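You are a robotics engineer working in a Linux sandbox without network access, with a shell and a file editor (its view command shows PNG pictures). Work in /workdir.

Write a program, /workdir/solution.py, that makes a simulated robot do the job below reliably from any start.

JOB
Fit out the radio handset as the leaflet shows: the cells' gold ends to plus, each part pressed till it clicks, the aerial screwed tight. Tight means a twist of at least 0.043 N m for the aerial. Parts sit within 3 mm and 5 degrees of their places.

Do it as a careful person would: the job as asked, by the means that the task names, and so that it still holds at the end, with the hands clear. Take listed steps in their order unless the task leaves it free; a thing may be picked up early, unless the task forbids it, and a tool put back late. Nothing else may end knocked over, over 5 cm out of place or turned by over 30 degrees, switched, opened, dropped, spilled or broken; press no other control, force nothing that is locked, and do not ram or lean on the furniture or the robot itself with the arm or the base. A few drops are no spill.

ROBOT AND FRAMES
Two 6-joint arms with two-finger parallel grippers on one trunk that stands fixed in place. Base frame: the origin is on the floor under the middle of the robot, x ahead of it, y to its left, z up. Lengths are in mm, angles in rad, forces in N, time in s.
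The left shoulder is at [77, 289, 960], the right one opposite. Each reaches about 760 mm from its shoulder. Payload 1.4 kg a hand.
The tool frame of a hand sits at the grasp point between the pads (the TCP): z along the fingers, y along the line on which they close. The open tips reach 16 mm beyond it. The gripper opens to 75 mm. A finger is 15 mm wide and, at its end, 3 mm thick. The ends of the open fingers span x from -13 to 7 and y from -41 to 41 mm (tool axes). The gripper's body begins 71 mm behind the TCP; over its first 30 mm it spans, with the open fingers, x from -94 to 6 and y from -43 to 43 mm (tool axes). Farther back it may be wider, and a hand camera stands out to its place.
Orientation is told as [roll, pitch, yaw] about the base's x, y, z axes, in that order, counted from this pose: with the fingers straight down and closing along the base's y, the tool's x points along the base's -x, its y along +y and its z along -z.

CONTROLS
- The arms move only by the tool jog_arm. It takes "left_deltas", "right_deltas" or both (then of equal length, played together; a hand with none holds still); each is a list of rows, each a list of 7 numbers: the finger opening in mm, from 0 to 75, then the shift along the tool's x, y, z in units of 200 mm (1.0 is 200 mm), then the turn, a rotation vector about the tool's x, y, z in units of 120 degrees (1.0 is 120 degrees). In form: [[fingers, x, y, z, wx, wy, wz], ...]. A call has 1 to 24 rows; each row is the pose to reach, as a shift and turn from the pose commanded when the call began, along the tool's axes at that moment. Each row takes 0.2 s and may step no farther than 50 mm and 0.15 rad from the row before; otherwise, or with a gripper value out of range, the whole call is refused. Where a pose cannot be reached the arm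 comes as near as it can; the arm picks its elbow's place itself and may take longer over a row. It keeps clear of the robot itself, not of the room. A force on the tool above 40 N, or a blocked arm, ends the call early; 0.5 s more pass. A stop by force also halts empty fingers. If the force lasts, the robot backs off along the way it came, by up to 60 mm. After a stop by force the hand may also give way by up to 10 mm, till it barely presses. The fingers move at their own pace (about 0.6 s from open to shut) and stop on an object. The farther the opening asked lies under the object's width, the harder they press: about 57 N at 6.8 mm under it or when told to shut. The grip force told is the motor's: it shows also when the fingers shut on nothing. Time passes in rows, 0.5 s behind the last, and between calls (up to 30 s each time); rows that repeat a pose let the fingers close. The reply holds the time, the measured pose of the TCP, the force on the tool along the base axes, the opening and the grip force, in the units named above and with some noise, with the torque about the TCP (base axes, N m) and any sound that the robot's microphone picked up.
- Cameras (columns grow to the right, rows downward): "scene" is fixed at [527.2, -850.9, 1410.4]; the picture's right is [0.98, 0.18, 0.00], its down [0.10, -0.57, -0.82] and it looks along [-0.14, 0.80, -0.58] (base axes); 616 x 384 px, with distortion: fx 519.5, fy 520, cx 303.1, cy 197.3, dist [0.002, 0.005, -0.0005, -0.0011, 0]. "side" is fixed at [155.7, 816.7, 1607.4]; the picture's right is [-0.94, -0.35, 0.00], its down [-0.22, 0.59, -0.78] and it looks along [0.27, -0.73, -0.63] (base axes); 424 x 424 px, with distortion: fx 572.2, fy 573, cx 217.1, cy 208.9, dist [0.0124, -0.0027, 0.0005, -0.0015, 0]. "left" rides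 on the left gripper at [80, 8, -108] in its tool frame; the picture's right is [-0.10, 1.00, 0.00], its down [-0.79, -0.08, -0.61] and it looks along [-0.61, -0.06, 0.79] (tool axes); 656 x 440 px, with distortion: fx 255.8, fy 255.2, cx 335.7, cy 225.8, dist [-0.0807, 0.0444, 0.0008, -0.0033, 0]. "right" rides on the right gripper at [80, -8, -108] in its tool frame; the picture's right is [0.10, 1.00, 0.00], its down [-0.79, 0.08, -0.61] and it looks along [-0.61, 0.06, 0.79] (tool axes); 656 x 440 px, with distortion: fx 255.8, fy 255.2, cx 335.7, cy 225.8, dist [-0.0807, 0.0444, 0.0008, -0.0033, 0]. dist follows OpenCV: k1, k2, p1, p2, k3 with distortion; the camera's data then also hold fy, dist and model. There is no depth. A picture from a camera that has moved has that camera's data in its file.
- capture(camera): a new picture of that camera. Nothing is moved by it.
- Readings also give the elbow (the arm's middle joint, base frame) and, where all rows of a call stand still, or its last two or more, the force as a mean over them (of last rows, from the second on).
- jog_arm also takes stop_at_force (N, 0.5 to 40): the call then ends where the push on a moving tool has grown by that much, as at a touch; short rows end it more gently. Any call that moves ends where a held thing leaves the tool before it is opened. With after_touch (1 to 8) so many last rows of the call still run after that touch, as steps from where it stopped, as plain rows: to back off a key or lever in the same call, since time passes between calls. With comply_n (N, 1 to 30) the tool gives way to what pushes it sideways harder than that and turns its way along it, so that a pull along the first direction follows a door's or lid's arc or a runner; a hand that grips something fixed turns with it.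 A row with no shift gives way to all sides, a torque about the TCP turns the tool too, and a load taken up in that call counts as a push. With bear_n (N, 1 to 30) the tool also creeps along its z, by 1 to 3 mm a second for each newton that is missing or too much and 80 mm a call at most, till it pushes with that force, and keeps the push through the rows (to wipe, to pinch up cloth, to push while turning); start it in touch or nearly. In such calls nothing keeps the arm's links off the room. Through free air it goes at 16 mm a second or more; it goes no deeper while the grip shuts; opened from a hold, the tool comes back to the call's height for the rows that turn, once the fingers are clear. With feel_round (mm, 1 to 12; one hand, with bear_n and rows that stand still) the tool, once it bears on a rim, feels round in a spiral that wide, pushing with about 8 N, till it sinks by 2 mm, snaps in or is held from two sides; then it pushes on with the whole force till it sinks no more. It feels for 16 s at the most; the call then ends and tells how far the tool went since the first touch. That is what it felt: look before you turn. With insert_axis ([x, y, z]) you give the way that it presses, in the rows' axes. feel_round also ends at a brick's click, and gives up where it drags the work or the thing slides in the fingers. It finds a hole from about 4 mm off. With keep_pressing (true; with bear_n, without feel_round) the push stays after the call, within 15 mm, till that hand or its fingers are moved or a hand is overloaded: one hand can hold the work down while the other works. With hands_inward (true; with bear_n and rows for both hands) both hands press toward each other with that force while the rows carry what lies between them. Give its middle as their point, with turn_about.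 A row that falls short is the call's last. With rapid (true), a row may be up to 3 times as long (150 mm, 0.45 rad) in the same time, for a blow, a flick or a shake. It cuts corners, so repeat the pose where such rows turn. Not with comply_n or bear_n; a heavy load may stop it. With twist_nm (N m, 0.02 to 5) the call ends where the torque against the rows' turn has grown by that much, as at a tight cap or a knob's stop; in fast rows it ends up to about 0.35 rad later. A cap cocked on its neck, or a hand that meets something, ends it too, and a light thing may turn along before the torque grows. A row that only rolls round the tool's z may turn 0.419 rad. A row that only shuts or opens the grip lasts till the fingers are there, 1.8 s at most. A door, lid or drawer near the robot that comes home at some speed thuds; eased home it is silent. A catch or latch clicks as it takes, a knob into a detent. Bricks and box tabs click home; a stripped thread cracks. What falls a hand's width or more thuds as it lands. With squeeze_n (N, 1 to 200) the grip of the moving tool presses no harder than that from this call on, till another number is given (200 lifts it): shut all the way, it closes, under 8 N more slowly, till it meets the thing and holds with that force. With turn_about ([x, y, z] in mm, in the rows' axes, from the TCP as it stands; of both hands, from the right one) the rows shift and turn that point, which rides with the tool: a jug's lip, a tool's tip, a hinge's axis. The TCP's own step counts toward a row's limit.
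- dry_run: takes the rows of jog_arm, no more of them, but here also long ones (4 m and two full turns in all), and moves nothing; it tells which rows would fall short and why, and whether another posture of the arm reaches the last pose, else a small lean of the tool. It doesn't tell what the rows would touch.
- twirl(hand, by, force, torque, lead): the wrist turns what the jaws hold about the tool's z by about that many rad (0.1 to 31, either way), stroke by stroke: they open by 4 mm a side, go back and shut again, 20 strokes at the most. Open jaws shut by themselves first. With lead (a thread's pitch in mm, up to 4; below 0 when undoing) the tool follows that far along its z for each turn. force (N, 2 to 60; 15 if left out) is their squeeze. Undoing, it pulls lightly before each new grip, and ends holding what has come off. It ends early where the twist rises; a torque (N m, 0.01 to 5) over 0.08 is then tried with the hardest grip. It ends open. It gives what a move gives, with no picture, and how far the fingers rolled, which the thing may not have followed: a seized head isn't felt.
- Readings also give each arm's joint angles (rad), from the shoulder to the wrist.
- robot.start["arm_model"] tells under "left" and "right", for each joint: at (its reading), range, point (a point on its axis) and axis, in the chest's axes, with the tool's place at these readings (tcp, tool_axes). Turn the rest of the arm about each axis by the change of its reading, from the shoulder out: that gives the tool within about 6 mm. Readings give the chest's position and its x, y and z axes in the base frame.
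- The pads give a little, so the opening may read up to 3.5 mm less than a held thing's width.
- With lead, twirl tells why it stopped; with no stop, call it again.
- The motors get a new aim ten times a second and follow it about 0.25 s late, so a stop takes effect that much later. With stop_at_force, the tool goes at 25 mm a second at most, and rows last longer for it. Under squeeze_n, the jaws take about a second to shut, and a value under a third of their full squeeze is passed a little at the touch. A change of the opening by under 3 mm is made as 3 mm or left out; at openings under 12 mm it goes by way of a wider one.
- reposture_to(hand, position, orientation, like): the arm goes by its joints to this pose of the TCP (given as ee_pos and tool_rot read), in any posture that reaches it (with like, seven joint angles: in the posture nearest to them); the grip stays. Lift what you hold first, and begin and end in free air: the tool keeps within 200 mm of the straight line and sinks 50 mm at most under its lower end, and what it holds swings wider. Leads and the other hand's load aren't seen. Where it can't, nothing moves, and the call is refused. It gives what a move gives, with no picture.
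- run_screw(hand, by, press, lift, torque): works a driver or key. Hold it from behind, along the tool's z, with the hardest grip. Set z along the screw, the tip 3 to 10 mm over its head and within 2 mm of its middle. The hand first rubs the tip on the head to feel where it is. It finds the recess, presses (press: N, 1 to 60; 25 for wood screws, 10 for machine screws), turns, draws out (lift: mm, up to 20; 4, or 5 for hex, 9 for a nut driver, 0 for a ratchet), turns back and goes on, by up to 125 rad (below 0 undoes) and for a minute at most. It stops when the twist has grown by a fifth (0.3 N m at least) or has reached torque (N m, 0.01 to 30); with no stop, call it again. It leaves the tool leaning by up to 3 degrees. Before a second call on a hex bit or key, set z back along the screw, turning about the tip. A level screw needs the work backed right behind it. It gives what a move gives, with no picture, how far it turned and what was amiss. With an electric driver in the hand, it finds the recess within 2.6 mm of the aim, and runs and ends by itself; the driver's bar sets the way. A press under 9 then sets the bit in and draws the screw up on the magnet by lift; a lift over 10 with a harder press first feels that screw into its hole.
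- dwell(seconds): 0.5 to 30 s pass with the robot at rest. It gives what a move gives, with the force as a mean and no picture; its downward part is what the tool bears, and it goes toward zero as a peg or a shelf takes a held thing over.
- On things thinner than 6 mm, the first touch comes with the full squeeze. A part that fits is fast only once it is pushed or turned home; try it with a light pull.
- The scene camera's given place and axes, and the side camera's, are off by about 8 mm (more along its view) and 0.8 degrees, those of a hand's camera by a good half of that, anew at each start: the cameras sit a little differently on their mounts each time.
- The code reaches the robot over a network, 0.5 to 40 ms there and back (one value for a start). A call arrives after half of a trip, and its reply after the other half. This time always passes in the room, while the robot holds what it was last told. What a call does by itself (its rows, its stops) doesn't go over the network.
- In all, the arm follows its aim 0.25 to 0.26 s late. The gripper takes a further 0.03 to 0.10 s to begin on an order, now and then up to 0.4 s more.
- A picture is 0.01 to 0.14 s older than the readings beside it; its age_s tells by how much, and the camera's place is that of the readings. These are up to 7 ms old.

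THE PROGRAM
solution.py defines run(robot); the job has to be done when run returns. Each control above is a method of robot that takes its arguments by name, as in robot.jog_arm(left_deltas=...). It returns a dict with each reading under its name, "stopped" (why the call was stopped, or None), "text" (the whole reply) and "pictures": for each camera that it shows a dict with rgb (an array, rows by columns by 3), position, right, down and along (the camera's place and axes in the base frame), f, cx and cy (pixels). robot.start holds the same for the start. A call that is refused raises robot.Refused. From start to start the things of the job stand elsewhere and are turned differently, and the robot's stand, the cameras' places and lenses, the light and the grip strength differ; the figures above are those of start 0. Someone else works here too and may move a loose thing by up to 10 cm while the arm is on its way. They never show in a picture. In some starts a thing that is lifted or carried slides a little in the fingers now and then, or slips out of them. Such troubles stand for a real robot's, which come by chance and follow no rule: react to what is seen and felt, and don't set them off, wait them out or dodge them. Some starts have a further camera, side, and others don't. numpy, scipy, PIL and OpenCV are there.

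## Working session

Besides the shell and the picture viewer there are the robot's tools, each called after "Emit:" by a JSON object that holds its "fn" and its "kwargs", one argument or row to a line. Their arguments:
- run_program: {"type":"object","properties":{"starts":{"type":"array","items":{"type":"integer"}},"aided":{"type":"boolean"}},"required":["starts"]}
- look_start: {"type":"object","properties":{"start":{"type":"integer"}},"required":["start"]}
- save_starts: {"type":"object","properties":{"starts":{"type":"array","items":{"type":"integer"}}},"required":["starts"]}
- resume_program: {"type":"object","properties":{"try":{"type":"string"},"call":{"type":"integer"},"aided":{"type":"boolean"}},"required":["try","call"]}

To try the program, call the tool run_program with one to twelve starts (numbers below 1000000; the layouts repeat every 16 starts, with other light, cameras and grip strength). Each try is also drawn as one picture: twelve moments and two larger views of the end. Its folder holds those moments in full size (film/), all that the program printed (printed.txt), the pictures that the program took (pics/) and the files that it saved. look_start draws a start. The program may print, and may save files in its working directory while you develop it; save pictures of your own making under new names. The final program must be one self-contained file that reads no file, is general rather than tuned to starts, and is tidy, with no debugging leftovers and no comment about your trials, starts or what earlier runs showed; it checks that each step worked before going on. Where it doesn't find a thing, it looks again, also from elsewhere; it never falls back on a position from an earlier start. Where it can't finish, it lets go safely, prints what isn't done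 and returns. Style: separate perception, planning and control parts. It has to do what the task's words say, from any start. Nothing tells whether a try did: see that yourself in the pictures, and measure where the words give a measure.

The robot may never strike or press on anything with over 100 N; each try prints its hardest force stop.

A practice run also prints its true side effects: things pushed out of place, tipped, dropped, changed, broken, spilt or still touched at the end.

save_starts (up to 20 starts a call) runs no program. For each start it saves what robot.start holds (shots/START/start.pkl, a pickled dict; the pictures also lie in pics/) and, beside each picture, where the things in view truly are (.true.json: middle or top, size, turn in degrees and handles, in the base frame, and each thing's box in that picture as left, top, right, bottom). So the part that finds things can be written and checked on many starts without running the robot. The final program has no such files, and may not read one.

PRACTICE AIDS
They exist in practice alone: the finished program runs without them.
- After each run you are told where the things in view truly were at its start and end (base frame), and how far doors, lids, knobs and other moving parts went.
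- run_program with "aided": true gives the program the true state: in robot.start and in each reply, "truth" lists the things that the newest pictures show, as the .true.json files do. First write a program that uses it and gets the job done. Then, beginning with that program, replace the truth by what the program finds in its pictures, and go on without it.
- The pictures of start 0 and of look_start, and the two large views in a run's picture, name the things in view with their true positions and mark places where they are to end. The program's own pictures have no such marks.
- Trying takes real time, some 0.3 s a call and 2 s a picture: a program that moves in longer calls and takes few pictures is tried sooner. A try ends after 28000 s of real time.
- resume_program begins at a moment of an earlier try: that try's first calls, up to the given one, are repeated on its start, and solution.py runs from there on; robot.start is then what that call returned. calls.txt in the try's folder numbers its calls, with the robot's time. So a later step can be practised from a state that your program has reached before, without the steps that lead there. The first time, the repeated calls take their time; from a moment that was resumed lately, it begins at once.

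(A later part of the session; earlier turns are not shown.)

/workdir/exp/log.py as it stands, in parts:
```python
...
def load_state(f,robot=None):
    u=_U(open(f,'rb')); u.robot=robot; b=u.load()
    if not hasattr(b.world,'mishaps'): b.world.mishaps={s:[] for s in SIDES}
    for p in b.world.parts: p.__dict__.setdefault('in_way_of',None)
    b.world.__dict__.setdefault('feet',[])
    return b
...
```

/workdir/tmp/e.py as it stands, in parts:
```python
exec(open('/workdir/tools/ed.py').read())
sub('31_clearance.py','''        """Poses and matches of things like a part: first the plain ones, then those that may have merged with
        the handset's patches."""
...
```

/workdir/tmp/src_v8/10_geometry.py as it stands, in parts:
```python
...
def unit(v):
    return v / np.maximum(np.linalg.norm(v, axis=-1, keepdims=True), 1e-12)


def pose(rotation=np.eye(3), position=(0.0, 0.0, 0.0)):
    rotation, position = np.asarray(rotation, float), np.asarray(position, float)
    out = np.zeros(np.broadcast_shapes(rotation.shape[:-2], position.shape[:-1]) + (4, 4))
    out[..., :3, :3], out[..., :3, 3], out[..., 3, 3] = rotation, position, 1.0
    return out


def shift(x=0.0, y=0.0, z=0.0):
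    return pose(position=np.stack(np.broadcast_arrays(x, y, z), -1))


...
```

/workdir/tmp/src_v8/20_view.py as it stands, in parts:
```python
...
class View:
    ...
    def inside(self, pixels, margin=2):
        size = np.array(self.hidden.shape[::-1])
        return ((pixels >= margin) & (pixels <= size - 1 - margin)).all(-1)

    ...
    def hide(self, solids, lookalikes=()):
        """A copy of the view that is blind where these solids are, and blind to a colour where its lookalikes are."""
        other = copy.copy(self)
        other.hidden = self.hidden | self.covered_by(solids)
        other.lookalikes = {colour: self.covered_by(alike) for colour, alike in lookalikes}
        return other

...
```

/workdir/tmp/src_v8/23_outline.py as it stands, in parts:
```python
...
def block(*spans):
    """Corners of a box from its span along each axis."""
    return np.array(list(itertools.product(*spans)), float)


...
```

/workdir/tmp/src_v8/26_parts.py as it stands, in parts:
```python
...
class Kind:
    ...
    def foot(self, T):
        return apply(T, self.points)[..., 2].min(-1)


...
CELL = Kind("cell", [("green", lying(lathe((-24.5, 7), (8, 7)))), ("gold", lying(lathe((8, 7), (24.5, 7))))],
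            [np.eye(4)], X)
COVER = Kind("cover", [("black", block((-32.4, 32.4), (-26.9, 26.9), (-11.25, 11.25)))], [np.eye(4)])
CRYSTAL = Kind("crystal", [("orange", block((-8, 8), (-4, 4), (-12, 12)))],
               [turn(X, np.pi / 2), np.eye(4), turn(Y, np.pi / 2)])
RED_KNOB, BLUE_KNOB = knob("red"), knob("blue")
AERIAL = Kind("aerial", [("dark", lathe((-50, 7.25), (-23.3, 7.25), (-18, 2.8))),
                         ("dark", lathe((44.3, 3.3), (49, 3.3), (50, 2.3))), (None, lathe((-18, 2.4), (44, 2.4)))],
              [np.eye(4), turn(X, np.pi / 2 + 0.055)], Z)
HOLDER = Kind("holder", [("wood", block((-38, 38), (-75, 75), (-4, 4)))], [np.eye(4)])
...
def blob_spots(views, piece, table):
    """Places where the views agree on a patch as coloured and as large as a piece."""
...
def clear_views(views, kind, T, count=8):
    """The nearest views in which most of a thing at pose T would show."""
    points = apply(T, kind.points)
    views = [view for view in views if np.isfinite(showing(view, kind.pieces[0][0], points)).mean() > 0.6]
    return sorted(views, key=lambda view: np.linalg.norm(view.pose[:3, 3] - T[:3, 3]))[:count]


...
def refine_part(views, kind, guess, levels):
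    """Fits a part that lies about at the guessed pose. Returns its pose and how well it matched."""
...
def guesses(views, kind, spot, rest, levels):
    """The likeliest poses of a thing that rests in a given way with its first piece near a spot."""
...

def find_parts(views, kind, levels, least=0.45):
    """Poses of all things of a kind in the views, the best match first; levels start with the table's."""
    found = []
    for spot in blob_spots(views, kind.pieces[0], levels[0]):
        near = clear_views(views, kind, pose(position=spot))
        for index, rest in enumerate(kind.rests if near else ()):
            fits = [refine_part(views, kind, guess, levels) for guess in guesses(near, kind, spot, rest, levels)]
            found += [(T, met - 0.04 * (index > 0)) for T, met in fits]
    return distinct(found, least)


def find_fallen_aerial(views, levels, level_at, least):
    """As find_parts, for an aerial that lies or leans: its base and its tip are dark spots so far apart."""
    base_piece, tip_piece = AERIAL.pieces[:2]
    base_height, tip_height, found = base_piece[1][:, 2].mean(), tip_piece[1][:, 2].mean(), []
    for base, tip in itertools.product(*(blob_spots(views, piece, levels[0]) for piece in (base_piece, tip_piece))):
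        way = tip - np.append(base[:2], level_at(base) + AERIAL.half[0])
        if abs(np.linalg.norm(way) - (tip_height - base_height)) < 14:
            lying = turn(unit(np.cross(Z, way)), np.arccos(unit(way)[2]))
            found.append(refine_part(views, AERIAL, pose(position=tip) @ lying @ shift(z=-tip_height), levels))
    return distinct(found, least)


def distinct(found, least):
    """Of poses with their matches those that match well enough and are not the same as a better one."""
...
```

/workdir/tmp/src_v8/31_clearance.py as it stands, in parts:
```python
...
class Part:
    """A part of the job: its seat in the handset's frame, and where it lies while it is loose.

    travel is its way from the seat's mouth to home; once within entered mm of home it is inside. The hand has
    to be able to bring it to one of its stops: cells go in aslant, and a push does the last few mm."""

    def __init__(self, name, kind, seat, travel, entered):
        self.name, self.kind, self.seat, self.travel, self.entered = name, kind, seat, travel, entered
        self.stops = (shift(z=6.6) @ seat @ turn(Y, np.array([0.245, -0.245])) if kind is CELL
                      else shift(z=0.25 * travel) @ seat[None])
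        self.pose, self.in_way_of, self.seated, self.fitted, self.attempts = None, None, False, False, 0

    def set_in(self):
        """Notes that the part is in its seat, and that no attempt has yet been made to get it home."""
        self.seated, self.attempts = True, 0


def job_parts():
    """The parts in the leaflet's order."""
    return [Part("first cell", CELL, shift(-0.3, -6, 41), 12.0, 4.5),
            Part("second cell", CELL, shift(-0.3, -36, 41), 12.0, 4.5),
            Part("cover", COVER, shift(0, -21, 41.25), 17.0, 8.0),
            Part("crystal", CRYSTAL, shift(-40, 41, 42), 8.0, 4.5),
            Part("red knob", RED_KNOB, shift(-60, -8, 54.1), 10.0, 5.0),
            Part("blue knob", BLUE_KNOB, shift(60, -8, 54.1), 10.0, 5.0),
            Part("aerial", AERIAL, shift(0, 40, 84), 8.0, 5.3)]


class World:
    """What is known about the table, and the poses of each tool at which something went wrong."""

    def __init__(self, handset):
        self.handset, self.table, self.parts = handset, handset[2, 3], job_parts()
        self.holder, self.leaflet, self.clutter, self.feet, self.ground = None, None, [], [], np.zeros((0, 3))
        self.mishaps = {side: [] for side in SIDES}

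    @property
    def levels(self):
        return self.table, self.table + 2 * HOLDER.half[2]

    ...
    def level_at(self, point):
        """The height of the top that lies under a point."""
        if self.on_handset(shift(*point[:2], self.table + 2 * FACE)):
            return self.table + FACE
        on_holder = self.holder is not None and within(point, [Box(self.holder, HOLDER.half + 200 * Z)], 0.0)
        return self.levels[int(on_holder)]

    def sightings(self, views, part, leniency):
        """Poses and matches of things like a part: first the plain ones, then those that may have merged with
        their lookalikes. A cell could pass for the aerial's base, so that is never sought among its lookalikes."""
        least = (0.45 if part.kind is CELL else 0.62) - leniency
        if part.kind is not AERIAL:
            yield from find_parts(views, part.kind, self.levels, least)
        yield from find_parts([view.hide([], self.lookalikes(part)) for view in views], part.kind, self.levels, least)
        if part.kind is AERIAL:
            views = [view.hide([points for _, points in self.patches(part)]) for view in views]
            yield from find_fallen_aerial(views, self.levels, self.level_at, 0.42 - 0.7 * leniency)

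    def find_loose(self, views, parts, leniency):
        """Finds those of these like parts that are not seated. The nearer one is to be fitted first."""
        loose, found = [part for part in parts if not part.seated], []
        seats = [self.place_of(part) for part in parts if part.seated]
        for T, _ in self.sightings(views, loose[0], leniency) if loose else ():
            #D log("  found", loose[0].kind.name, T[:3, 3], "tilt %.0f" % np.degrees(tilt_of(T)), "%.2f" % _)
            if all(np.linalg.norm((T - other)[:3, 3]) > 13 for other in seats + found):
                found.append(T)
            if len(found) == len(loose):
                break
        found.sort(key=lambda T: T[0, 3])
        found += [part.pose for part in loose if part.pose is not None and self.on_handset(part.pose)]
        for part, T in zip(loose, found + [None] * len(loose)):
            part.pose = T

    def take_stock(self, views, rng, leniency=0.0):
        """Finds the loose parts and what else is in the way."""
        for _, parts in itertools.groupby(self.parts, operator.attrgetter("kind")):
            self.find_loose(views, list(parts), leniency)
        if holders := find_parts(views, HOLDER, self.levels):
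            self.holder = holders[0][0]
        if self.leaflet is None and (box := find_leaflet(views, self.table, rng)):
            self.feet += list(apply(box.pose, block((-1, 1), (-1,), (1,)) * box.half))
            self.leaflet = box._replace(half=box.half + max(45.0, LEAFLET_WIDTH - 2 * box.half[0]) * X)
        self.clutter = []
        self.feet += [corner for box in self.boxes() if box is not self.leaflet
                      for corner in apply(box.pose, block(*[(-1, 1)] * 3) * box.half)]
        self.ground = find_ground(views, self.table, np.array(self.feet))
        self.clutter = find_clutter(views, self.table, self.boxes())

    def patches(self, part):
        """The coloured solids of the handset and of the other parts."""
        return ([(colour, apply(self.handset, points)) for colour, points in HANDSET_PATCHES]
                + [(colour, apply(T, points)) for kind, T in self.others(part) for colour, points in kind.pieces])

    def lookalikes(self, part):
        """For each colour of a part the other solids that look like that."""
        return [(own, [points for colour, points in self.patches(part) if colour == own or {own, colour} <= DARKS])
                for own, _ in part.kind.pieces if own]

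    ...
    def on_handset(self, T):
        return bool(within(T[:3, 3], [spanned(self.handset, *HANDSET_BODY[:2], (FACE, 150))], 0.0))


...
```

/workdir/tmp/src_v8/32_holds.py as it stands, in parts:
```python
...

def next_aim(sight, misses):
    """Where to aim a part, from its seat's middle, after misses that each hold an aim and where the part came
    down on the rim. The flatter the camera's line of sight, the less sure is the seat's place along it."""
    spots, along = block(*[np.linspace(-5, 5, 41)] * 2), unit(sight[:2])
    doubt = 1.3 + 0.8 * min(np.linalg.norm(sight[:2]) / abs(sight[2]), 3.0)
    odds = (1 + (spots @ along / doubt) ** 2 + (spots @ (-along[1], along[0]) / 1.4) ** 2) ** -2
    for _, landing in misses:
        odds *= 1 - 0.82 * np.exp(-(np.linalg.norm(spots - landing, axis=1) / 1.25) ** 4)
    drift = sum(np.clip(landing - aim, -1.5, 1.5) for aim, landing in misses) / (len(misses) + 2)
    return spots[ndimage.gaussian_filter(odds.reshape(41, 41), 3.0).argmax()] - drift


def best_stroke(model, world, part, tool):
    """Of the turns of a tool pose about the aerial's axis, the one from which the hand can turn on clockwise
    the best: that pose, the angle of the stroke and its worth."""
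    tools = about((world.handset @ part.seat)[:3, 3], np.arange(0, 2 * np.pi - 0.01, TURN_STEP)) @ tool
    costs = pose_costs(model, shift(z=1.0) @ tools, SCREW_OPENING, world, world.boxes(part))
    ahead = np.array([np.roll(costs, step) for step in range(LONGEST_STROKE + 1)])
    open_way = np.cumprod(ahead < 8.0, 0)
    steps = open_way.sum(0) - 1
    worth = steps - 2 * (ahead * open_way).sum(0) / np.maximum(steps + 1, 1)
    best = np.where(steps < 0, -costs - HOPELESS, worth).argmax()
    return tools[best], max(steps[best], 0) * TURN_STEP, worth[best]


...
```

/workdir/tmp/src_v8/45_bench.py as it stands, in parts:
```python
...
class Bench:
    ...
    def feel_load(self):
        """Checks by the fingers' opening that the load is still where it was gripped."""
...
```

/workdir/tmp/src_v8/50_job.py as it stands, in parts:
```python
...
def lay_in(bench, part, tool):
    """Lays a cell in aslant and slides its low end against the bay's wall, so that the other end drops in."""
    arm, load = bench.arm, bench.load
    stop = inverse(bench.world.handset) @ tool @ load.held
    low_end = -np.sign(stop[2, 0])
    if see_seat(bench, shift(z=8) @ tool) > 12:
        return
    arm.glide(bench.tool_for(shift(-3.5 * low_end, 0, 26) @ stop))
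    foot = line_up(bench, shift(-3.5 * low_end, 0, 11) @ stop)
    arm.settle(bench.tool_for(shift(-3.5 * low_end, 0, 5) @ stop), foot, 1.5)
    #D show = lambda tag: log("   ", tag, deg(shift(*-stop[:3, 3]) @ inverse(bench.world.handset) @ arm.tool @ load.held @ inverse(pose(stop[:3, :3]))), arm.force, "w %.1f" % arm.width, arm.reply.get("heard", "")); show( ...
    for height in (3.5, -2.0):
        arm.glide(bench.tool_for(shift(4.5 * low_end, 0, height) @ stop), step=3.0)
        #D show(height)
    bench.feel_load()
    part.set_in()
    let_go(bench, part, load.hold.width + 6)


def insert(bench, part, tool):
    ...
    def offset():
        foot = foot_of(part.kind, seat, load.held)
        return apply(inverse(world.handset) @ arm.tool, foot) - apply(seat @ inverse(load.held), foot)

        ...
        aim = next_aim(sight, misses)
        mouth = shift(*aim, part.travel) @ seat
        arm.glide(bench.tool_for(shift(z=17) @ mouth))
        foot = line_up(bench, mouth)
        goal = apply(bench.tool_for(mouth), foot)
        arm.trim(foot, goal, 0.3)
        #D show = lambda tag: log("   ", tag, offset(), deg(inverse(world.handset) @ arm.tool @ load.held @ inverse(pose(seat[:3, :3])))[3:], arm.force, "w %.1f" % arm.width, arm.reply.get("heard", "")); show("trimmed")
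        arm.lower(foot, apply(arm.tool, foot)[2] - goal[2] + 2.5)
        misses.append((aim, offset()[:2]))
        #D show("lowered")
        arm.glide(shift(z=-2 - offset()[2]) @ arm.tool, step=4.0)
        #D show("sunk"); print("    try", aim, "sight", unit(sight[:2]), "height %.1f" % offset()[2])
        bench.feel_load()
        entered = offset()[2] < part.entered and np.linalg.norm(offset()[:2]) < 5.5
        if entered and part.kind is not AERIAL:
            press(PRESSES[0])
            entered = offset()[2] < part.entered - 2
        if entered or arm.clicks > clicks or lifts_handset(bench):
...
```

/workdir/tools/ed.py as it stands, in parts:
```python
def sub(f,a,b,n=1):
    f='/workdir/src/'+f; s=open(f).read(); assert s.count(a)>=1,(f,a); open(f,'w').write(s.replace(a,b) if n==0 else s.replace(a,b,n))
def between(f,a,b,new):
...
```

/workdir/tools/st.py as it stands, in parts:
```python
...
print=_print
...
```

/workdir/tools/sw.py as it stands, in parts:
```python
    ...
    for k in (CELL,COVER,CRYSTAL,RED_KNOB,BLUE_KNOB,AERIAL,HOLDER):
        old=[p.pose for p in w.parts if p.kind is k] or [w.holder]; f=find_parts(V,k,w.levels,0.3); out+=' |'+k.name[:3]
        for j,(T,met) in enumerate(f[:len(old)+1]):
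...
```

```bash
cd /workdir && cat src/40_arm.py && cat tools/mk.sh && cat tools/ed.py
```

```text
# ======================================================================================
# Control: one arm
# ======================================================================================

FRICTION = np.array([9.0, 28.0, 18.0, 16.0, 15.0, 13.0]) / 1000    # how far a moving joint trails its aim
STIFFNESS = np.array([80.0, 80.0, 80.0, 10.0, 10.0, 10.0]) * 1000  # N mm per rad
ELBOW_SAG = 0.009                                                  # how far the forearm's weight pulls it past its aim
RUN_UP = np.array([14.0, 25.0, 22.0, 25.0, 28.0, 25.0]) / 1000     # joint travel that makes a stroke repeatable


class Trouble(Exception):
    """A step did not go as it should."""


class Lost(Trouble):
    """A thing is not where it should be."""


# a fit to a poor picture may also fail in its arithmetic
SETBACKS = (Trouble, ValueError, IndexError, cv2.error)


class Arm:
    """An arm with its gripper and camera. It is aimed joint by joint, ahead of its friction."""

    def __init__(self, robot, side):
        self.robot, self.side, self.opening = robot, side, WIDE_OPEN
        self.clicks, self.whites, self.stroke_bias = 0, [], np.zeros((2, 6))
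        self._read(robot.start)
        self.aim, self.drive, self.aim_known = self.motors, np.zeros(6), False
        picture = robot.start["pictures"].get(side) or robot.capture(camera=side)["pictures"][side]
        self.model = ArmModel(side, inverse(forward(side, self.motors)) @ View(picture).pose)

    def _read(self, reply):
        side, self.reply = self.side, reply
        rotation = Rotation.from_euler("xyz", reply[side + "_tool_rot"]).as_matrix() @ FINGERS_DOWN
        self.motors = read_motors(side, pose(rotation, reply[side + "_ee_pos"]),
                                  np.delete(reply[side + "_joint angles"], 2))
        self.width = reply[side + "_width"]
        self.force = np.array(reply.get(side + "_mean force", reply[side + "_force"]), float)
        self.clicks += any(word in str(reply.get("heard", "")) for word in ("snap", "click"))

    @property
    def joints(self):
        return self.model.joints(self.motors, self.drive)

    @property
    def tool(self):
        return self.model.tool(self.joints)

    def reach(self, T):
        """Joint angles for a true tool pose."""
        q = self.model.solve(T)
        if np.min(self.model.room(q)) < 0.01:
            raise Trouble("a pose is out of reach")
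        return q

    def look(self):
        picture = self.robot.capture(camera=self.side)["pictures"][self.side]
        self.whites.append(white_of(picture))
        view = View(picture, np.median(self.whites, 0))
        view.pose, view.hidden = self.tool @ self.model.mount, hand_mask(view, self.model.mount, self.width)
        return view

    def regain_aim(self):
        """After a stop the robot's aim is no longer known: sets it anew where the tool is."""
        T = forward(self.side, self.motors)
        angles = Rotation.from_matrix(T[:3, :3] @ FINGERS_DOWN).as_euler("xyz")
        self.aim = self.motors
        try:
            self._read(self.robot.reposture_to(hand=self.side, position=T[:3, 3].tolist(), orientation=angles.tolist(),
                                               like=np.insert(self.motors, 2, 0.0).tolist()))
            self.aim_known = True
        except self.robot.Refused:
            self.aim_known = False

    def check_aim(self):
        """In free air the joints come close to their aims; if they do not, the robot is aiming elsewhere."""
        #D log("      path lag", np.round((self.aim - self.motors) * 1000).astype(int), "%.2f" % (np.abs(self.aim - self.motors) / (2 * FRICTION + 0.012)).max())
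        self.aim_known = self.aim_known and bool((np.abs(self.aim - self.motors) < 2 * FRICTION + 0.012).all())

    def play(self, aims, opening=None, watch=None, **options):
        """Sends motor aims as rows, with further rows between those that lie far apart. With a watch it goes in
        short bits, and calls that after each."""
        self.opening = self.opening if opening is None else float(np.clip(opening, 0, WIDE_OPEN))
        way = [self.aim]
        for aim in aims:
            step = jacobian(self.side, (aim + way[-1]) / 2) @ (aim - way[-1])
            count = int(max(np.linalg.norm(step[:3]) / 38, np.linalg.norm(step[3:]) / 0.12)) + 1
            way += list(np.linspace(way[-1], aim, count + 1)[1:])
        bit = 2 if watch else 24
        for first in range(1, len(way), bit):
            part, before = np.array(way[first:first + bit]), self.motors
            deltas = untwist(inverse(forward(self.side, self.aim)) @ forward(self.side, part))
            rows = np.insert(deltas / np.repeat([200, np.radians(120)], 3), 0, self.opening, axis=1)
            try:
                self._read(self.robot.jog_arm(**{self.side + "_deltas": rows.tolist()}, **options))
            except self.robot.Refused as refusal:
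                raise Trouble("the %s arm refused a move: %s" % (self.side, refusal))
            self.aim = part[-1]
            moved = np.abs(self.motors - before) > 0.004
            self.drive = np.where(moved | (len(part) > 5), np.tanh((self.aim - self.motors) / 0.003), self.drive)
            short = "".join(str(value).split("(")[0] for key, value in self.reply.items() if "out of reach" in key)
            #D if short or self.reply["stopped"]: log("   STOP", np.round(part * 1000).astype(int).tolist(), self.motors * 1000, {k: v for k, v in self.reply.items() if "reach" in k})
            self.aim_known = self.aim_known and not short
            if self.reply["stopped"] or str(len(rows)) in short.replace(",", " ").split():
                self.aim, self.aim_known = self.motors, False
                raise Trouble("the %s arm stopped: %s" % (self.side, self.reply["stopped"] or "out of reach"))
            if watch:
                watch()

    def follow(self, path, opening=None, step=45.0, watch=None):
        """Moves through joint angles, at most step mm a row and slower toward the end."""
        if not self.aim_known:
            self.regain_aim()
        path = np.vstack([self.joints, path])
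        run = np.append(0, np.cumsum(np.linalg.norm(np.diff(path, axis=0) * LEVERS, axis=1) + 1e-6))
        share = np.linspace(0, 1, int(1.4 * run[-1] / step) + 4)
        at = run[-1] * (1 - (1 - share) ** 1.4)
        way = np.stack([np.interp(at, run, column) for column in path.T], -1)
        drive = np.tanh(np.diff(way, axis=0) / np.diff(at)[:, None] * run[-1] / 0.004)
        aims = self.model.motors(way[1:], drive) + 0.85 * FRICTION * drive
        self.play([*aims, aims[-1]], opening, watch)

    def glide(self, T, opening=None, step=15.0):
        """Moves the tool along a straight line."""
        self.follow(self.reach(blend(self.tool, T, np.linspace(0, 1, 9)[1:])), opening, step)

    def grip(self, opening, **options):
        self.play([self.aim] * 3, opening, **options)

    def slopes(self, q, point):
        """Shift of a point of the tool, and the tool's turn, for each joint."""
        slopes = jacobian(self.side, q)
        slopes[:3] += np.cross(slopes[3:].T, forward(self.side, q)[:3, :3] @ point).T
        return np.vstack([self.model.base[:3, :3] @ slopes[:3], self.model.base[:3, :3] @ slopes[3:]])

    def rest(self):
        """Aims that leave every joint where it is, held by its friction."""
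        return self.motors + np.where(np.arange(6) == 2, -ELBOW_SAG, 0.3 * FRICTION * self.drive)

    def stroke(self, q, run):
        """Backs the joints off by their runs and brings them to q; those without a run rest."""
        signs, drive = np.sign(run), self.drive
        target, slot = self.model.motors(q, signs), (np.int32(signs < 0), np.arange(6))
        back, start, end = (np.where(signs, aim, self.rest()) for aim in (
            target - run + FRICTION * np.tanh((target - run - self.motors) / 0.01), target - run + 0.3 * signs * FRICTION,
            target + 0.8 * signs * FRICTION - self.stroke_bias[slot]))
        self.play([(self.aim + back) / 2, back, back, *np.linspace(start, end, 5), end, end])
        self.drive = np.where(signs, signs, drive)
        self.stroke_bias[slot] += 0.2 * np.abs(signs) * np.clip(self.motors - target, -0.01, 0.01)

    def run_from_above(self, q, point, height=16.0):
        """Runs for all joints that together bring a point of the tool straight down."""
        slopes, options = self.slopes(q, point)[:3], []
        for signs in block(*[(-1, 1)] * 6):
            steps = slopes * signs * RUN_UP
            more, lack = optimize.nnls(np.vstack([steps, np.eye(6)]), np.append(-height * Z - steps.sum(1), np.zeros(6)))
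            options.append((lack + 0.3 * np.maximum(steps[2] * (1 + more), 0).sum(), signs * RUN_UP * (1 + more)))
        return min(options, key=lambda option: option[0])[1]

    def settle(self, T, point, tolerance, tries=4):
        """Brings a point of the tool down to where it lies at pose T, with all joints; returns the miss."""
        if not self.aim_known:
            self.regain_aim()
        q = self.reach(T)
        for attempt in range(tries):
            self.stroke(q, self.run_from_above(q, point))
            miss = np.linalg.norm(apply(self.tool, point) - apply(T, point))
            if miss < tolerance * (1 + 0.2 * attempt):
                break
        return miss

    def landing(self, point, level):
        """Where a point of the tool meets a level if the shoulder alone lowers it."""
        place, way = apply(self.tool, point), self.slopes(self.joints, point)[:3, 1]
        return place + way * (level - place[2]) / way[2]

    def trim(self, point, goal, tolerance, tries=12):
        """Swings the wrist, or the elbow if the wrist would only do what the shoulder does, till the shoulder
        alone would lower a point of the tool onto the goal."""
        slopes = self.slopes(self.joints, point)[:3]
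        effects = slopes[:2] - np.outer(slopes[:2, 1] / slopes[2, 1], slopes[2])
        used = [3 if np.linalg.norm(effects[:, 3]) > 0.9 * abs(slopes[2, 3]) else 2, 4]
        self.play([self.rest()] * 2)
        for attempt in range(tries):
            error = (goal - self.landing(point, goal[2]))[:2]
            #D log("        trim", error, "%.1f" % (apply(self.tool, point)[2] - goal[2]), used)
            if np.linalg.norm(error) < tolerance * (1 + 0.1 * attempt):
                break
            q, run, steps = self.joints, np.zeros(6), np.linalg.solve(effects[:, used], error)
            needed = np.abs(steps) * np.linalg.norm(effects[:, used], axis=0) > 0.6 * tolerance
            q[used] += steps
            run[used] = needed * RUN_UP[used] * np.where(slopes[2, used] > 0, -1, 1)
            self.stroke(q, run)

    def lower(self, point, depth):
        """Lowers a point of the tool by the shoulder alone."""
        slope, drive, start = -self.slopes(self.joints, point)[2, 1], self.drive, self.rest()
        start[1] = self.motors[1] + 0.6 * FRICTION[1]
        goal, end = self.motors[1] + depth / slope, start + np.eye(6)[1] * (depth / slope + 0.2 * FRICTION[1])
        self.play([*np.linspace(start, end, 4), end])
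        for _ in range(2):
            if (goal - self.motors[1]) * slope > 0.8:
                self.play([self.aim + np.eye(6)[1] * (goal - self.motors[1])] * 2)
        self.drive = np.where(np.arange(6) == 1, 1.0, drive)

    def push(self, point, force, ahead=0.0):
        """Bears down on a point of the tool, which may give way by so many mm before the force fades."""
        slopes = self.slopes(self.joints, point)
        way = np.linalg.lstsq(slopes, np.append(-ahead * Z, np.zeros(3)), rcond=None)[0]
        aim = self.motors + way - force * slopes[2] / STIFFNESS
        drive = self.drive
        self.play([*np.linspace(self.aim, aim, 4)[1:], aim])
        self.drive = drive

    def relax(self):
        self.push(TIP_MIDDLE, 0.0)

    def wind(self, point, angle, press=0.0):
        """Turns the tool about the upright through one of its points while it bears down with a force.
        Returns the torque against the turn at its end."""
        angles = np.linspace(0, angle, int(abs(angle) / 0.08) + 3)
        q = self.reach(about(apply(self.tool, point), angles) @ self.tool)
        drive = np.tanh(np.diff(q, axis=0) / 0.001)
        load = press * np.array([self.slopes(joints, point)[2] for joints in q[1:]]) / STIFFNESS
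        aims = self.model.motors(q[1:], drive) + 0.85 * FRICTION * drive - load
        self.play([*aims, aims[-1]])
        return -np.sign(angle) * self.reply[self.side + "_wrist_torque"][2]


#!/bin/bash
# usage: mk.sh [dev [extra files...]]  -> solution.py
cd /workdir
if [ "$1" = dev ]; then shift; cat src/[0-9]*.py exp/log.py "$@" | sed 's/#D //' > solution.py
else cat src/[0-9]*.py | grep -v '#D ' > solution.py; fi
python3 -m py_compile solution.py && wc -l solution.py
def sub(f,a,b,n=1):
    f='/workdir/src/'+f; s=open(f).read(); assert s.count(a)>=1,(f,a); open(f,'w').write(s.replace(a,b) if n==0 else s.replace(a,b,n))
def between(f,a,b,new):
    f='/workdir/src/'+f; s=open(f).read(); i=s.index(a); j=s.index(b,i+len(a)) if b else len(s); open(f,'w').write(s[:i]+new+s[j:])
```

```bash
cd /workdir && cat tools/st.py tools/pn.py | head -40; cat > tmp/t1.py <<'E'
exec(open('/workdir/tools/st.py').read())
import glob
for d in sorted(glob.glob('/workdir/runs/056*')):
    b=load_state(sorted(glob.glob(d+'/s0*.pkl'))[0]); w=b.world
    print(d[-4:], [ "%.1f/%.0f"%(p.kind.foot(p.pose)-w.level_at(p.pose[:3,3]), w.level_at(p.pose[:3,3])-w.table) if p.pose is not None else None for p in w.parts])
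E
python3 tmp/t1.py
```

```text
import glob,os,sys
os.chdir('/workdir/tmp')
exec((str().join(open(f).read() for f in sorted(glob.glob("/workdir/src/[0-9]*.py")))).replace("#D ","" if os.environ.get("DEV") else "#D ")+open("/workdir/exp/log.py").read())
print=_print
def state(run,n=None):
    d=sorted(glob.glob(f'/workdir/runs/{run}*'))[-1]
    return load_state(sorted(glob.glob(d+'/s0*.pkl'))[0] if n is None else d+'/s%04d.pkl'%n)
def sv(name,im): cv2.imwrite('/workdir/tmp/%s.png'%name,im[...,::-1])
exec(open('/workdir/tools/st.py').read())
KINDS={'cell':CELL,'cover':COVER,'crystal':CRYSTAL,'red knob':RED_KNOB,'blue knob':BLUE_KNOB,'aerial':AERIAL}
def loadsnap(f):
    d,Ts=pickle.load(open(f,'rb')); v=View.__new__(View); v.__dict__.update(d); v.lookalikes={}; v._tints={}; return v,Ts
if __name__=='__main__':
  for d in sorted(sum((glob.glob('/workdir/runs/%s_*'%r) for r in sys.argv[1:]),[])):
    L=open(d+'/log.txt').read().split('\n'); kind=None
    for i,l in enumerate(L):
        m=re.match(r'  take (?:first |second )?(.*) (left|right) cost',l)
        if m: kind=KINDS[m[1]]; ok=False
        if l.startswith('    part ['): ok=True
        if l=='    part None' and not ok:
            n=re.search(r'd\d+',L[i-1])[0]; v,(T,)=loadsnap(d+'/'+n+'_part.pkl'); out=[]
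            for z in (0.25,0.6,1.2):
                F,match,_=fit_outline([v],kind.pieces,T,spread([5,5,z,.003,.003,5/40]),8.)
                out.append('m %.2f f %.2f d %s'%(match,filling([v],kind.pieces[:1],F[None])[0],(F-T)[:3,3]))
            print(d[-12:],n,kind.name,'vis %.2f'%visible_share(v,kind,T),'f0 %.2f'%filling([v],kind.pieces[:1],T[None])[0],*out,sep=' | ')
t231 ['-0.5/0', '-0.6/0', '-0.3/0', '-0.2/0', '-0.2/0', '-0.2/0', '-0.2/8']
t232 ['-0.5/0', '-0.6/0', '-0.1/0', '-0.4/0', '-0.2/0', '-0.4/0', '-0.2/8']
t233 ['-0.7/0', '-0.6/0', '-0.1/0', '-0.0/0', '-0.0/0', '-0.7/0', '0.0/8']
t236 ['-0.1/0', '-0.5/0', '-0.3/0', '-0.1/0', '-0.3/0', '-0.3/0', '0.0/8']
t237 ['-0.5/0', '-0.2/0', '-0.1/0', '-0.0/0', '-0.1/0', '-0.1/0', '0.0/8']
t238 ['-0.5/0', '-0.5/0', '-0.5/0', '-0.2/0', '-0.1/0', '-0.2/0', '0.0/8']
t243 ['-0.3/0', '-0.5/0', '-0.2/0', '-0.1/0', '-0.2/0', '-0.2/0', '-0.3/8']
t244 ['-0.1/0', '-0.5/0', '-0.1/0', '-0.4/0', '7.6/0', '-0.3/0', '-0.2/8']
t252 ['-0.1/0', '-0.4/0', '-0.3/0', '-0.1/0', '-0.4/0', '-0.4/0', '0.1/8']
t268 ['-0.1/0', '-0.5/0', '-0.3/0', '0.0/0', '-0.4/0', '-0.4/0', '0.0/8']
```

View /workdir/start0/pics/000_scene.png

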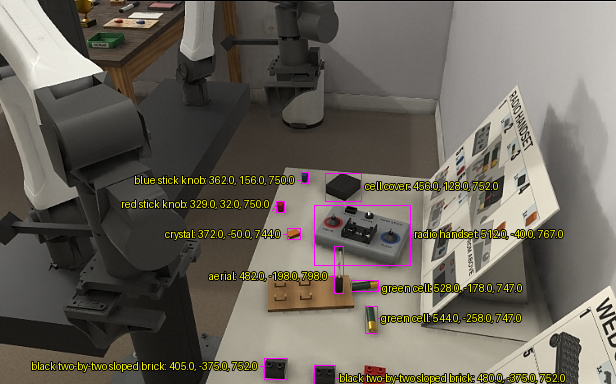

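```bash
cd /workdir && cat > tmp/e1.py <<'E'
exec(open('/workdir/tools/ed.py').read())
between('26_parts.py','def find_parts(','def find_fallen_aerial','''def find_parts(views, kind, levels, least=0.45, floats=lambda kind, T: False):
    """Poses of all things of a kind in the views, the best match first; levels start with the table's.
    A pose in which the thing would float counts for less."""
    found = []
    for spot in blob_spots(views, kind.pieces[0], levels[0]):
        near = clear_views(views, kind, pose(position=spot))
        for index, rest in enumerate(kind.rests if near else ()):
            fits = [refine_part(views, kind, guess, levels) for guess in guesses(near, kind, spot, rest, levels)]
            found += [(T, met - 0.04 * (index > 0) - 0.15 * floats(kind, T)) for T, met in fits]
    return distinct(found, least)


''')
between('31_clearance.py','    def sightings(','    def find_loose','''    def floats(self, kind, T):
        """Whether a thing at pose T would have nothing under it."""
        return self.holder is not None and not self.on_handset(T) and kind.foot(T) > self.level_at(T[:3, 3]) + 3

    def sightings(self, views, part, leniency):
        """Poses and matches of things like a part: first the plain ones, then those that may have merged with
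        their lookalikes. A cell could pass for the aerial's base, so that is never sought among its lookalikes."""
        terms = part.kind, self.levels, (0.45 if part.kind is CELL else 0.62) - leniency, self.floats
        if part.kind is not AERIAL:
            yield from find_parts(views, *terms)
        yield from find_parts([view.hide([], self.lookalikes(part)) for view in views], *terms)
        if part.kind is AERIAL:
            views = [view.hide([points for _, points in self.patches(part)]) for view in views]
            yield from find_fallen_aerial(views, self.levels, self.level_at, 0.42 - 0.7 * leniency)

''')
sub('31_clearance.py','''        for _, parts in itertools.groupby(self.parts, operator.attrgetter("kind")):
            self.find_loose(views, list(parts), leniency)
        if holders := find_parts(views, HOLDER, self.levels):
            self.holder = holders[0][0]
''','''        if holders := find_parts(views, HOLDER, self.levels):
            self.holder = holders[0][0]
        for _, parts in itertools.groupby(self.parts, operator.attrgetter("kind")):
            self.find_loose(views, list(parts), leniency)
''')
E
python3 tmp/e1.py && sed -i 's/find_parts(V,k,w.levels,0.3)/find_parts(V,k,w.levels,0.3,*([] if k is HOLDER else [w.floats]))/' tools/sw.py && python3 tools/sw.py 056
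```

```text
t231 19s  |cel 0.85 0.65 |cov 0.90 0.31x |cry 0.99 |red 1.00 |blu 0.99 |aer 0.91 0.52x |hol 0.95
t232 18s  |cel 0.92 0.89 |cov 0.94 0.31x |cry 1.00 |red 1.00 |blu 1.00 |aer 1.00 |hol 0.87 0.33x
t233 16s  |cel 0.82 0.81 |cov 1.00 |cry 1.00 |red 1.00 |blu 0.95 |aer 0.88 0.38x |hol 0.95
t236 11s  |cel 0.92 0.80 |cov 1.00 0.31x |cry 1.00(1.7) |red 1.00(1.8) |blu 1.00(2.7) |aer 0.98 0.54x |hol 0.89
t237 18s  |cel 0.92 0.89 |cov 0.97 0.36x |cry 1.00 |red 1.00 |blu 1.00 |aer 0.83 |hol 0.96
t238 19s  |cel 0.88 0.77 |cov 0.96 |cry 0.94 |red 1.00 |blu 0.99 |aer 0.99 |hol 0.97
t243 19s  |cel 0.94 0.90 |cov 1.00 0.38x |cry 1.00 |red 1.00 |blu 1.00 |aer 0.95 |hol 0.96 0.36x
t244 17s  |cel 0.85 0.68 |cov 0.90 0.33x |cry 0.99 |red 0.94(9.9) |blu 0.90(1.9) |aer 0.78 |hol 0.89
t252 12s  |cel 0.86 0.85(1.9) |cov 1.00(1.6) 0.34x |cry 1.00 0.33x |red 1.00(1.5) |blu 1.00(1.7) |aer 0.97 |hol 0.85
t268 13s  |cel 0.87 0.84 |cov 1.00 0.34x |cry 1.00 |red 1.00 |blu 1.00(2.3) |aer 0.99 0.33x |hol 0.90
```

```bash
cd /workdir && for r in runs/05[236]*; do awk -v r=$r '/deliver .* seat/{name=$2" "$3; lean=$0; sub(/.*lean /,"",lean); sub(/ .*/,"",lean); n=0; s=""} /    try /{n++; s=s" "$NF} /FITTED|TROUBLE|poke|screw/{ if(n>=3) print r, name, "lean", lean, n, s; n=0}' $r/log.txt; done
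```

```text
runs/052_start209 crystal seat lean 22 3  6.1 6.3 -0.3
runs/052_start209 red knob lean -8 5  9.0 9.1 9.3 9.1 1.0
runs/052_start214 red knob lean -15 3  8.9 9.1 1.3
runs/056_start233 blue knob lean 0 4  9.5 9.8 9.7 1.5
runs/056_start236 blue knob lean 30 7  6.3 6.1 6.1 6.4 6.4 6.2 -1.5
runs/056_start244 red knob lean -1 14  15.5 15.9 16.0 16.0 15.7 15.7 13.3 13.5 13.5 13.5 13.2 13.7 14.1 13.6
runs/056_start244 red knob lean -0 3  8.8 8.8 0.8
runs/056_start244 blue knob lean 30 12  7.0 7.1 7.1 7.2 6.9 6.9 6.9 7.1 7.0 6.4 6.8 -0.2
runs/056_start252 blue knob lean 30 7  6.5 6.6 6.6 6.3 6.5 6.7 -1.5
runs/056_start268 blue knob lean 30 7  6.5 6.5 6.6 6.8 6.5 6.4 -1.7
```

```bash
cd /workdir && for s in 236 244 252 268; do echo == $s; awk '/deliver blue knob seat/{p=1} p&&/ try |lowered/{print} p&&/FITTED/{exit}' runs/056_start$s/log.txt | cut -c1-110; done; echo; for k in knob crystal cover aerial; do echo $k; python3 tools/ins.py $k 04 05 | grep miss | python3 -c "
import sys,re,numpy as np
h=[float(re.findall(r'\[([-\d. ]+)\]',l)[1].split()[2]) for l in sys.stdin]
print(len(h), np.round(np.percentile(h,[0,10,25,50,75,90,100]),1) if h else '')"; done
```

```text
== 236
    lowered [ 0.7 -1.2  7.5] [-1.6 -1.3 -0.0] [-2.7  2.6  2.3] w 16.1 
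    try [0.0 0.0] sight [0.8 0.6] height 6.3
    lowered [0.5 0.0 7.2] [-0.9 -0.8 -0.0] [-2.2  1.6  1.7] w 16.1 
    try [-0.2  0.6] sight [0.8 0.6] height 6.1
    lowered [-0.8 -1.3  7.5] [-1.6 -0.5  0.0] [-2.1  2.2  2.2] w 16.1 
    try [-1.6 -0.1] sight [0.8 0.6] height 6.1
    lowered [1.2 0.7 7.3] [-1.6 -0.1 -0.0] [-2.7  3.1  1.9] w 16.1 
    try [0.8 1.9] sight [0.8 0.6] height 6.4
    lowered [-0.5 -0.1  7.8] [-1.9 -0.8  0.1] [-2.0  1.7  1.4] w 16.1 
    try [-1.4  1.0] sight [0.8 0.6] height 6.4
    lowered [-1.5 -1.5  7.3] [-1.4 -1.1  0.1] [-3.0  3.0  2.4] w 16.1 
    try [-2.8 -0.2] sight [0.8 0.6] height 6.2
    lowered [2.0 1.1 7.0] [-1.5 -0.3  0.2] [-2.1  1.6  1.5] w 16.1 
    try [1.4 2.6] sight [0.8 0.6] height -1.5
== 244
    lowered [0.1 0.9 7.9] [ 0.2  0.4 -0.0] [-4.5  2.7  1.7] w 16.0 
    try [0.0 0.0] sight [ 0.8 -0.6] height 7.0
    lowered [ 0.6 -0.5  7.6] [0.2 0.9 0.1] [-2.0  1.8  2.7] w 16.0 
    try [ 0.5 -1.0] sight [ 0.8 -0.6] height 7.1
    lowered [-1.6 -0.2  7.8] [-0.1  0.9 -0.1] [-5.9  3.3  0.4] w 16.2 
    try [-1.3  0.1] sight [ 0.8 -0.6] height 7.1
    lowered [-2.0  1.5  8.3] [ 0.1  1.3 -0.2] [-1.9  0.7  1.1] w 16.4 
    try [-1.5  1.3] sight [ 0.8 -0.6] height 7.2
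    lowered [ 1.7 -1.9  8.2] [ 0.2  0.6 -0.0] [-2.7  2.2  1.5] w 16.4 
    try [ 1.9 -1.5] sight [ 0.8 -0.6] height 6.9
    lowered [-1.2 -0.8  7.7] [ 0.2  1.1 -0.1] [-5.4  3.0  0.3] w 16.4 
    try [-0.1 -0.9] sight [ 0.8 -0.6] height 6.9
    lowered [ 2.0 -0.6  7.5] [-0.0  0.8 -0.1] [-7.5  3.9  0.2] w 16.4 
    try [ 2.2 -0.4] sight [ 0.8 -0.6] height 6.9
    lowered [-1.8  0.3  7.6] [-0.1  1.2 -0.6] [-6.6  3.7  0.4] w 16.4 
    try [-0.5  1.2] sight [ 0.8 -0.6] height 7.1
    lowered [-1.0  2.2  8.5] [ 0.3  1.5 -0.4] [-5.0  3.5  0.0] w 16.4 
    try [-0.2  1.8] sight [ 0.8 -0.6] height 7.0
    lowered [-0.6 -1.6  7.2] [0.1 1.2 0.1] [-4.0  3.7  0.6] w 16.2 
    try [ 0.6 -1.5] sight [ 0.8 -0.6] height 6.4
    lowered [0.3 0.6 7.6] [-0.2  1.0 -0.3] [-7.1  4.7  2.2] w 16.4 
    try [1.5 0.7] sight [ 0.8 -0.6] height 6.8
    lowered [ 3.5 -1.0  8.0] [ 0.2  1.5 -0.1] [-4.0  2.1  1.0] w 16.4 
    try [ 3.8 -2.0] sight [ 0.8 -0.6] height -0.2
== 252
    lowered [ 0.3 -0.9  7.8] [-1.8 -0.6 -0.0] [-2.3  2.7  1.7] w 15.9 
    try [0.0 0.0] sight [0.8 0.6] height 6.5
    lowered [0.9 0.1 7.7] [-1.6 -0.6 -0.0] [-2.4  2.0  1.7] w 15.9 
    try [0.1 0.8] sight [0.8 0.6] height 6.6
    lowered [-0.5 -0.8  7.8] [-1.6 -1.0  0.1] [-2.0  2.1  1.9] w 15.9 
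    try [-1.3  0.2] sight [0.8 0.6] height 6.6
    lowered [-0.1  0.5  7.6] [-1.6 -0.8  0.2] [-2.5  1.7  1.0] w 15.9 
    try [-0.4  1.5] sight [0.8 0.6] height 6.3
    lowered [1.8 0.4 7.4] [-1.9 -0.7  0.1] [-3.1  3.2  1.2] w 15.9 
    try [1.4 2.1] sight [0.8 0.6] height 6.5
    lowered [-2.1 -1.2  7.6] [-1.3 -1.2  0.1] [-1.7  2.6  2.3] w 16.2 
    try [-2.4 -0.3] sight [0.8 0.6] height 6.7
    lowered [0.7 1.5 6.1] [-1.7 -0.8  0.1] [-3.6  1.5  0.7] w 16.2 
    try [0.9 2.8] sight [0.8 0.6] height -1.5
== 268
    lowered [ 0.1 -0.6  7.7] [-1.8 -0.5 -0.0] [-2.2  1.6  2.2] w 16.2 
    try [0.0 0.0] sight [0.8 0.6] height 6.5
    lowered [ 1.1 -0.0  7.8] [-1.3 -0.6 -0.0] [-2.1  1.0  2.1] w 16.2 
    try [0.7 0.9] sight [0.8 0.6] height 6.5
    lowered [-0.9 -1.4  8.0] [-1.7 -0.8  0.1] [-1.5  1.1  2.4] w 16.2 
    try [-1.6 -0.4] sight [0.8 0.6] height 6.6
    lowered [0.2 0.4 7.8] [-1.3 -1.0  0.0] [-1.8  1.9  3.6] w 16.2 
    try [-0.2  1.5] sight [0.8 0.6] height 6.8
    lowered [2.6 1.0 7.7] [-1.5 -0.2 -0.2] [-2.5  1.0  1.7] w 16.2 
    try [1.5 2.1] sight [0.8 0.6] height 6.5
    lowered [-1.7 -1.0  7.6] [-1.6 -0.5 -0.1] [-1.3  2.3  1.8] w 16.2 
    try [-2.1  0.4] sight [0.8 0.6] height 6.4
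    lowered [1.8 1.4 7.1] [-1.4 -0.7 -0.2] [-0.9  1.0  1.4] w 16.2 
    try [0.6 2.5] sight [0.8 0.6] height -1.7

knob
117 [ 3.2  5.9  6.5  8.4  9.5 13.4 16. ]
crystal
32 [-1.7  5.   5.6  6.   6.6  9.2 14.2]
cover
4 [13.1 13.3 13.6 13.8 14.5 15.8 16.7]
aerial
72 [-1.2  2.7  3.2  3.5  4.1  8.2  9.3]
```

```bash
cd /workdir && cat > tmp/e2.py <<'E'
exec(open('/workdir/tools/ed.py').read())
between('32_holds.py','def next_aim(','def best_stroke','''def next_aim(sight, misses):
    """Where to aim a part, from its seat's middle, after misses that each hold an aim, where the part came down on
    the rim, and how much lower than expected. The flatter the camera's line of sight, the less sure is the seat's
    place along it, and a seat that is lower lies farther along it."""
    spots, along = block(*[np.linspace(-5, 5, 41)] * 2), unit(sight[:2])
    flatness = min(np.linalg.norm(sight[:2]) / abs(sight[2]), 3.0)
    lower = sum(np.clip(depth, -3.5, 3.5) for _, _, depth in misses) / (len(misses) + 0.5)
    beyond = spots @ along - np.clip(0.65 * flatness * lower, -4.0, 4.0)
    odds = (1 + (beyond / (1.3 + 0.8 * flatness)) ** 2 + (spots @ (-along[1], along[0]) / 1.4) ** 2) ** -2
    for _, landing, _ in misses:
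        odds *= 1 - 0.82 * np.exp(-(np.linalg.norm(spots - landing, axis=1) / 1.25) ** 4)
    drift = sum(np.clip(landing - aim, -1.5, 1.5) for aim, landing, _ in misses) / (len(misses) + 2)
    return spots[ndimage.gaussian_filter(odds.reshape(41, 41), 3.0).argmax()] - drift


''')
sub('50_job.py','''        misses.append((aim, offset()[:2]))
''','''        landing = offset()[:2]
''')
sub('50_job.py','''        bench.feel_load()
        entered = offset''','''        bench.feel_load()
        misses.append((aim, landing, part.rim - offset()[2]))
        entered = offset''')
between('31_clearance.py','    travel is its way from','        self.stops','''    Its heights over home: travel at the seat's mouth, rim when it has missed and stands on the rim, and less than
    entered once it is inside. The hand has to be able to bring it to one of its stops: cells go in aslant, and a
    push does the last few mm."""

    def __init__(self, name, kind, seat, travel, rim, entered):
        self.name, self.kind, self.seat = name, kind, seat
        self.travel, self.rim, self.entered = travel, rim, entered
''')
between('31_clearance.py','    return [Part("first cell"','class World','''    return [Part("first cell", CELL, shift(-0.3, -6, 41), 12.0, 12.0, 4.5),
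            Part("second cell", CELL, shift(-0.3, -36, 41), 12.0, 12.0, 4.5),
            Part("cover", COVER, shift(0, -21, 41.25), 17.0, 14.5, 8.0),
            Part("crystal", CRYSTAL, shift(-40, 41, 42), 8.0, 6.2, 4.5),
            Part("red knob", RED_KNOB, shift(-60, -8, 54.1), 10.0, 9.1, 5.0),
            Part("blue knob", BLUE_KNOB, shift(60, -8, 54.1), 10.0, 9.1, 5.0),
            Part("aerial", AERIAL, shift(0, 40, 84), 8.0, 8.5, 5.3)]


''')
E
python3 tmp/e2.py && tools/mk.sh dev && cat src/[0-9]*.py | grep -v '#D ' | awk 'length>120{print length": "$0}'
```

```text
2602 solution.py
122:         good = (sine2 > 0.03) & (np.minimum(near, far) > 80) & (near < 800) & (np.linalg.norm(first - second, axis=1) < 5)
121:     inside = np.reshape([cv2.pointPolygonTest(hull, p, True) for p in grid[..., :2].reshape(-1, 2).tolist()], pale.shape)
122:              + pinches(4.8, [0], np.r_[-120:-66:7.5, 67.5:136:7.5], [(0, 0, z) for z in (-8, 6, 20, 34)], [3, 1.5], 6.0)),
122:             target - run + FRICTION * np.tanh((target - run - self.motors) / 0.01), target - run + 0.3 * signs * FRICTION,
121:             more, lack = optimize.nnls(np.vstack([steps, np.eye(6)]), np.append(-height * Z - steps.sum(1), np.zeros(6)))
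121:         arm.follow(path, opening, **(dict(step=25.0, watch=self.feel_load) if load and load.part.kind is AERIAL else {}))
```

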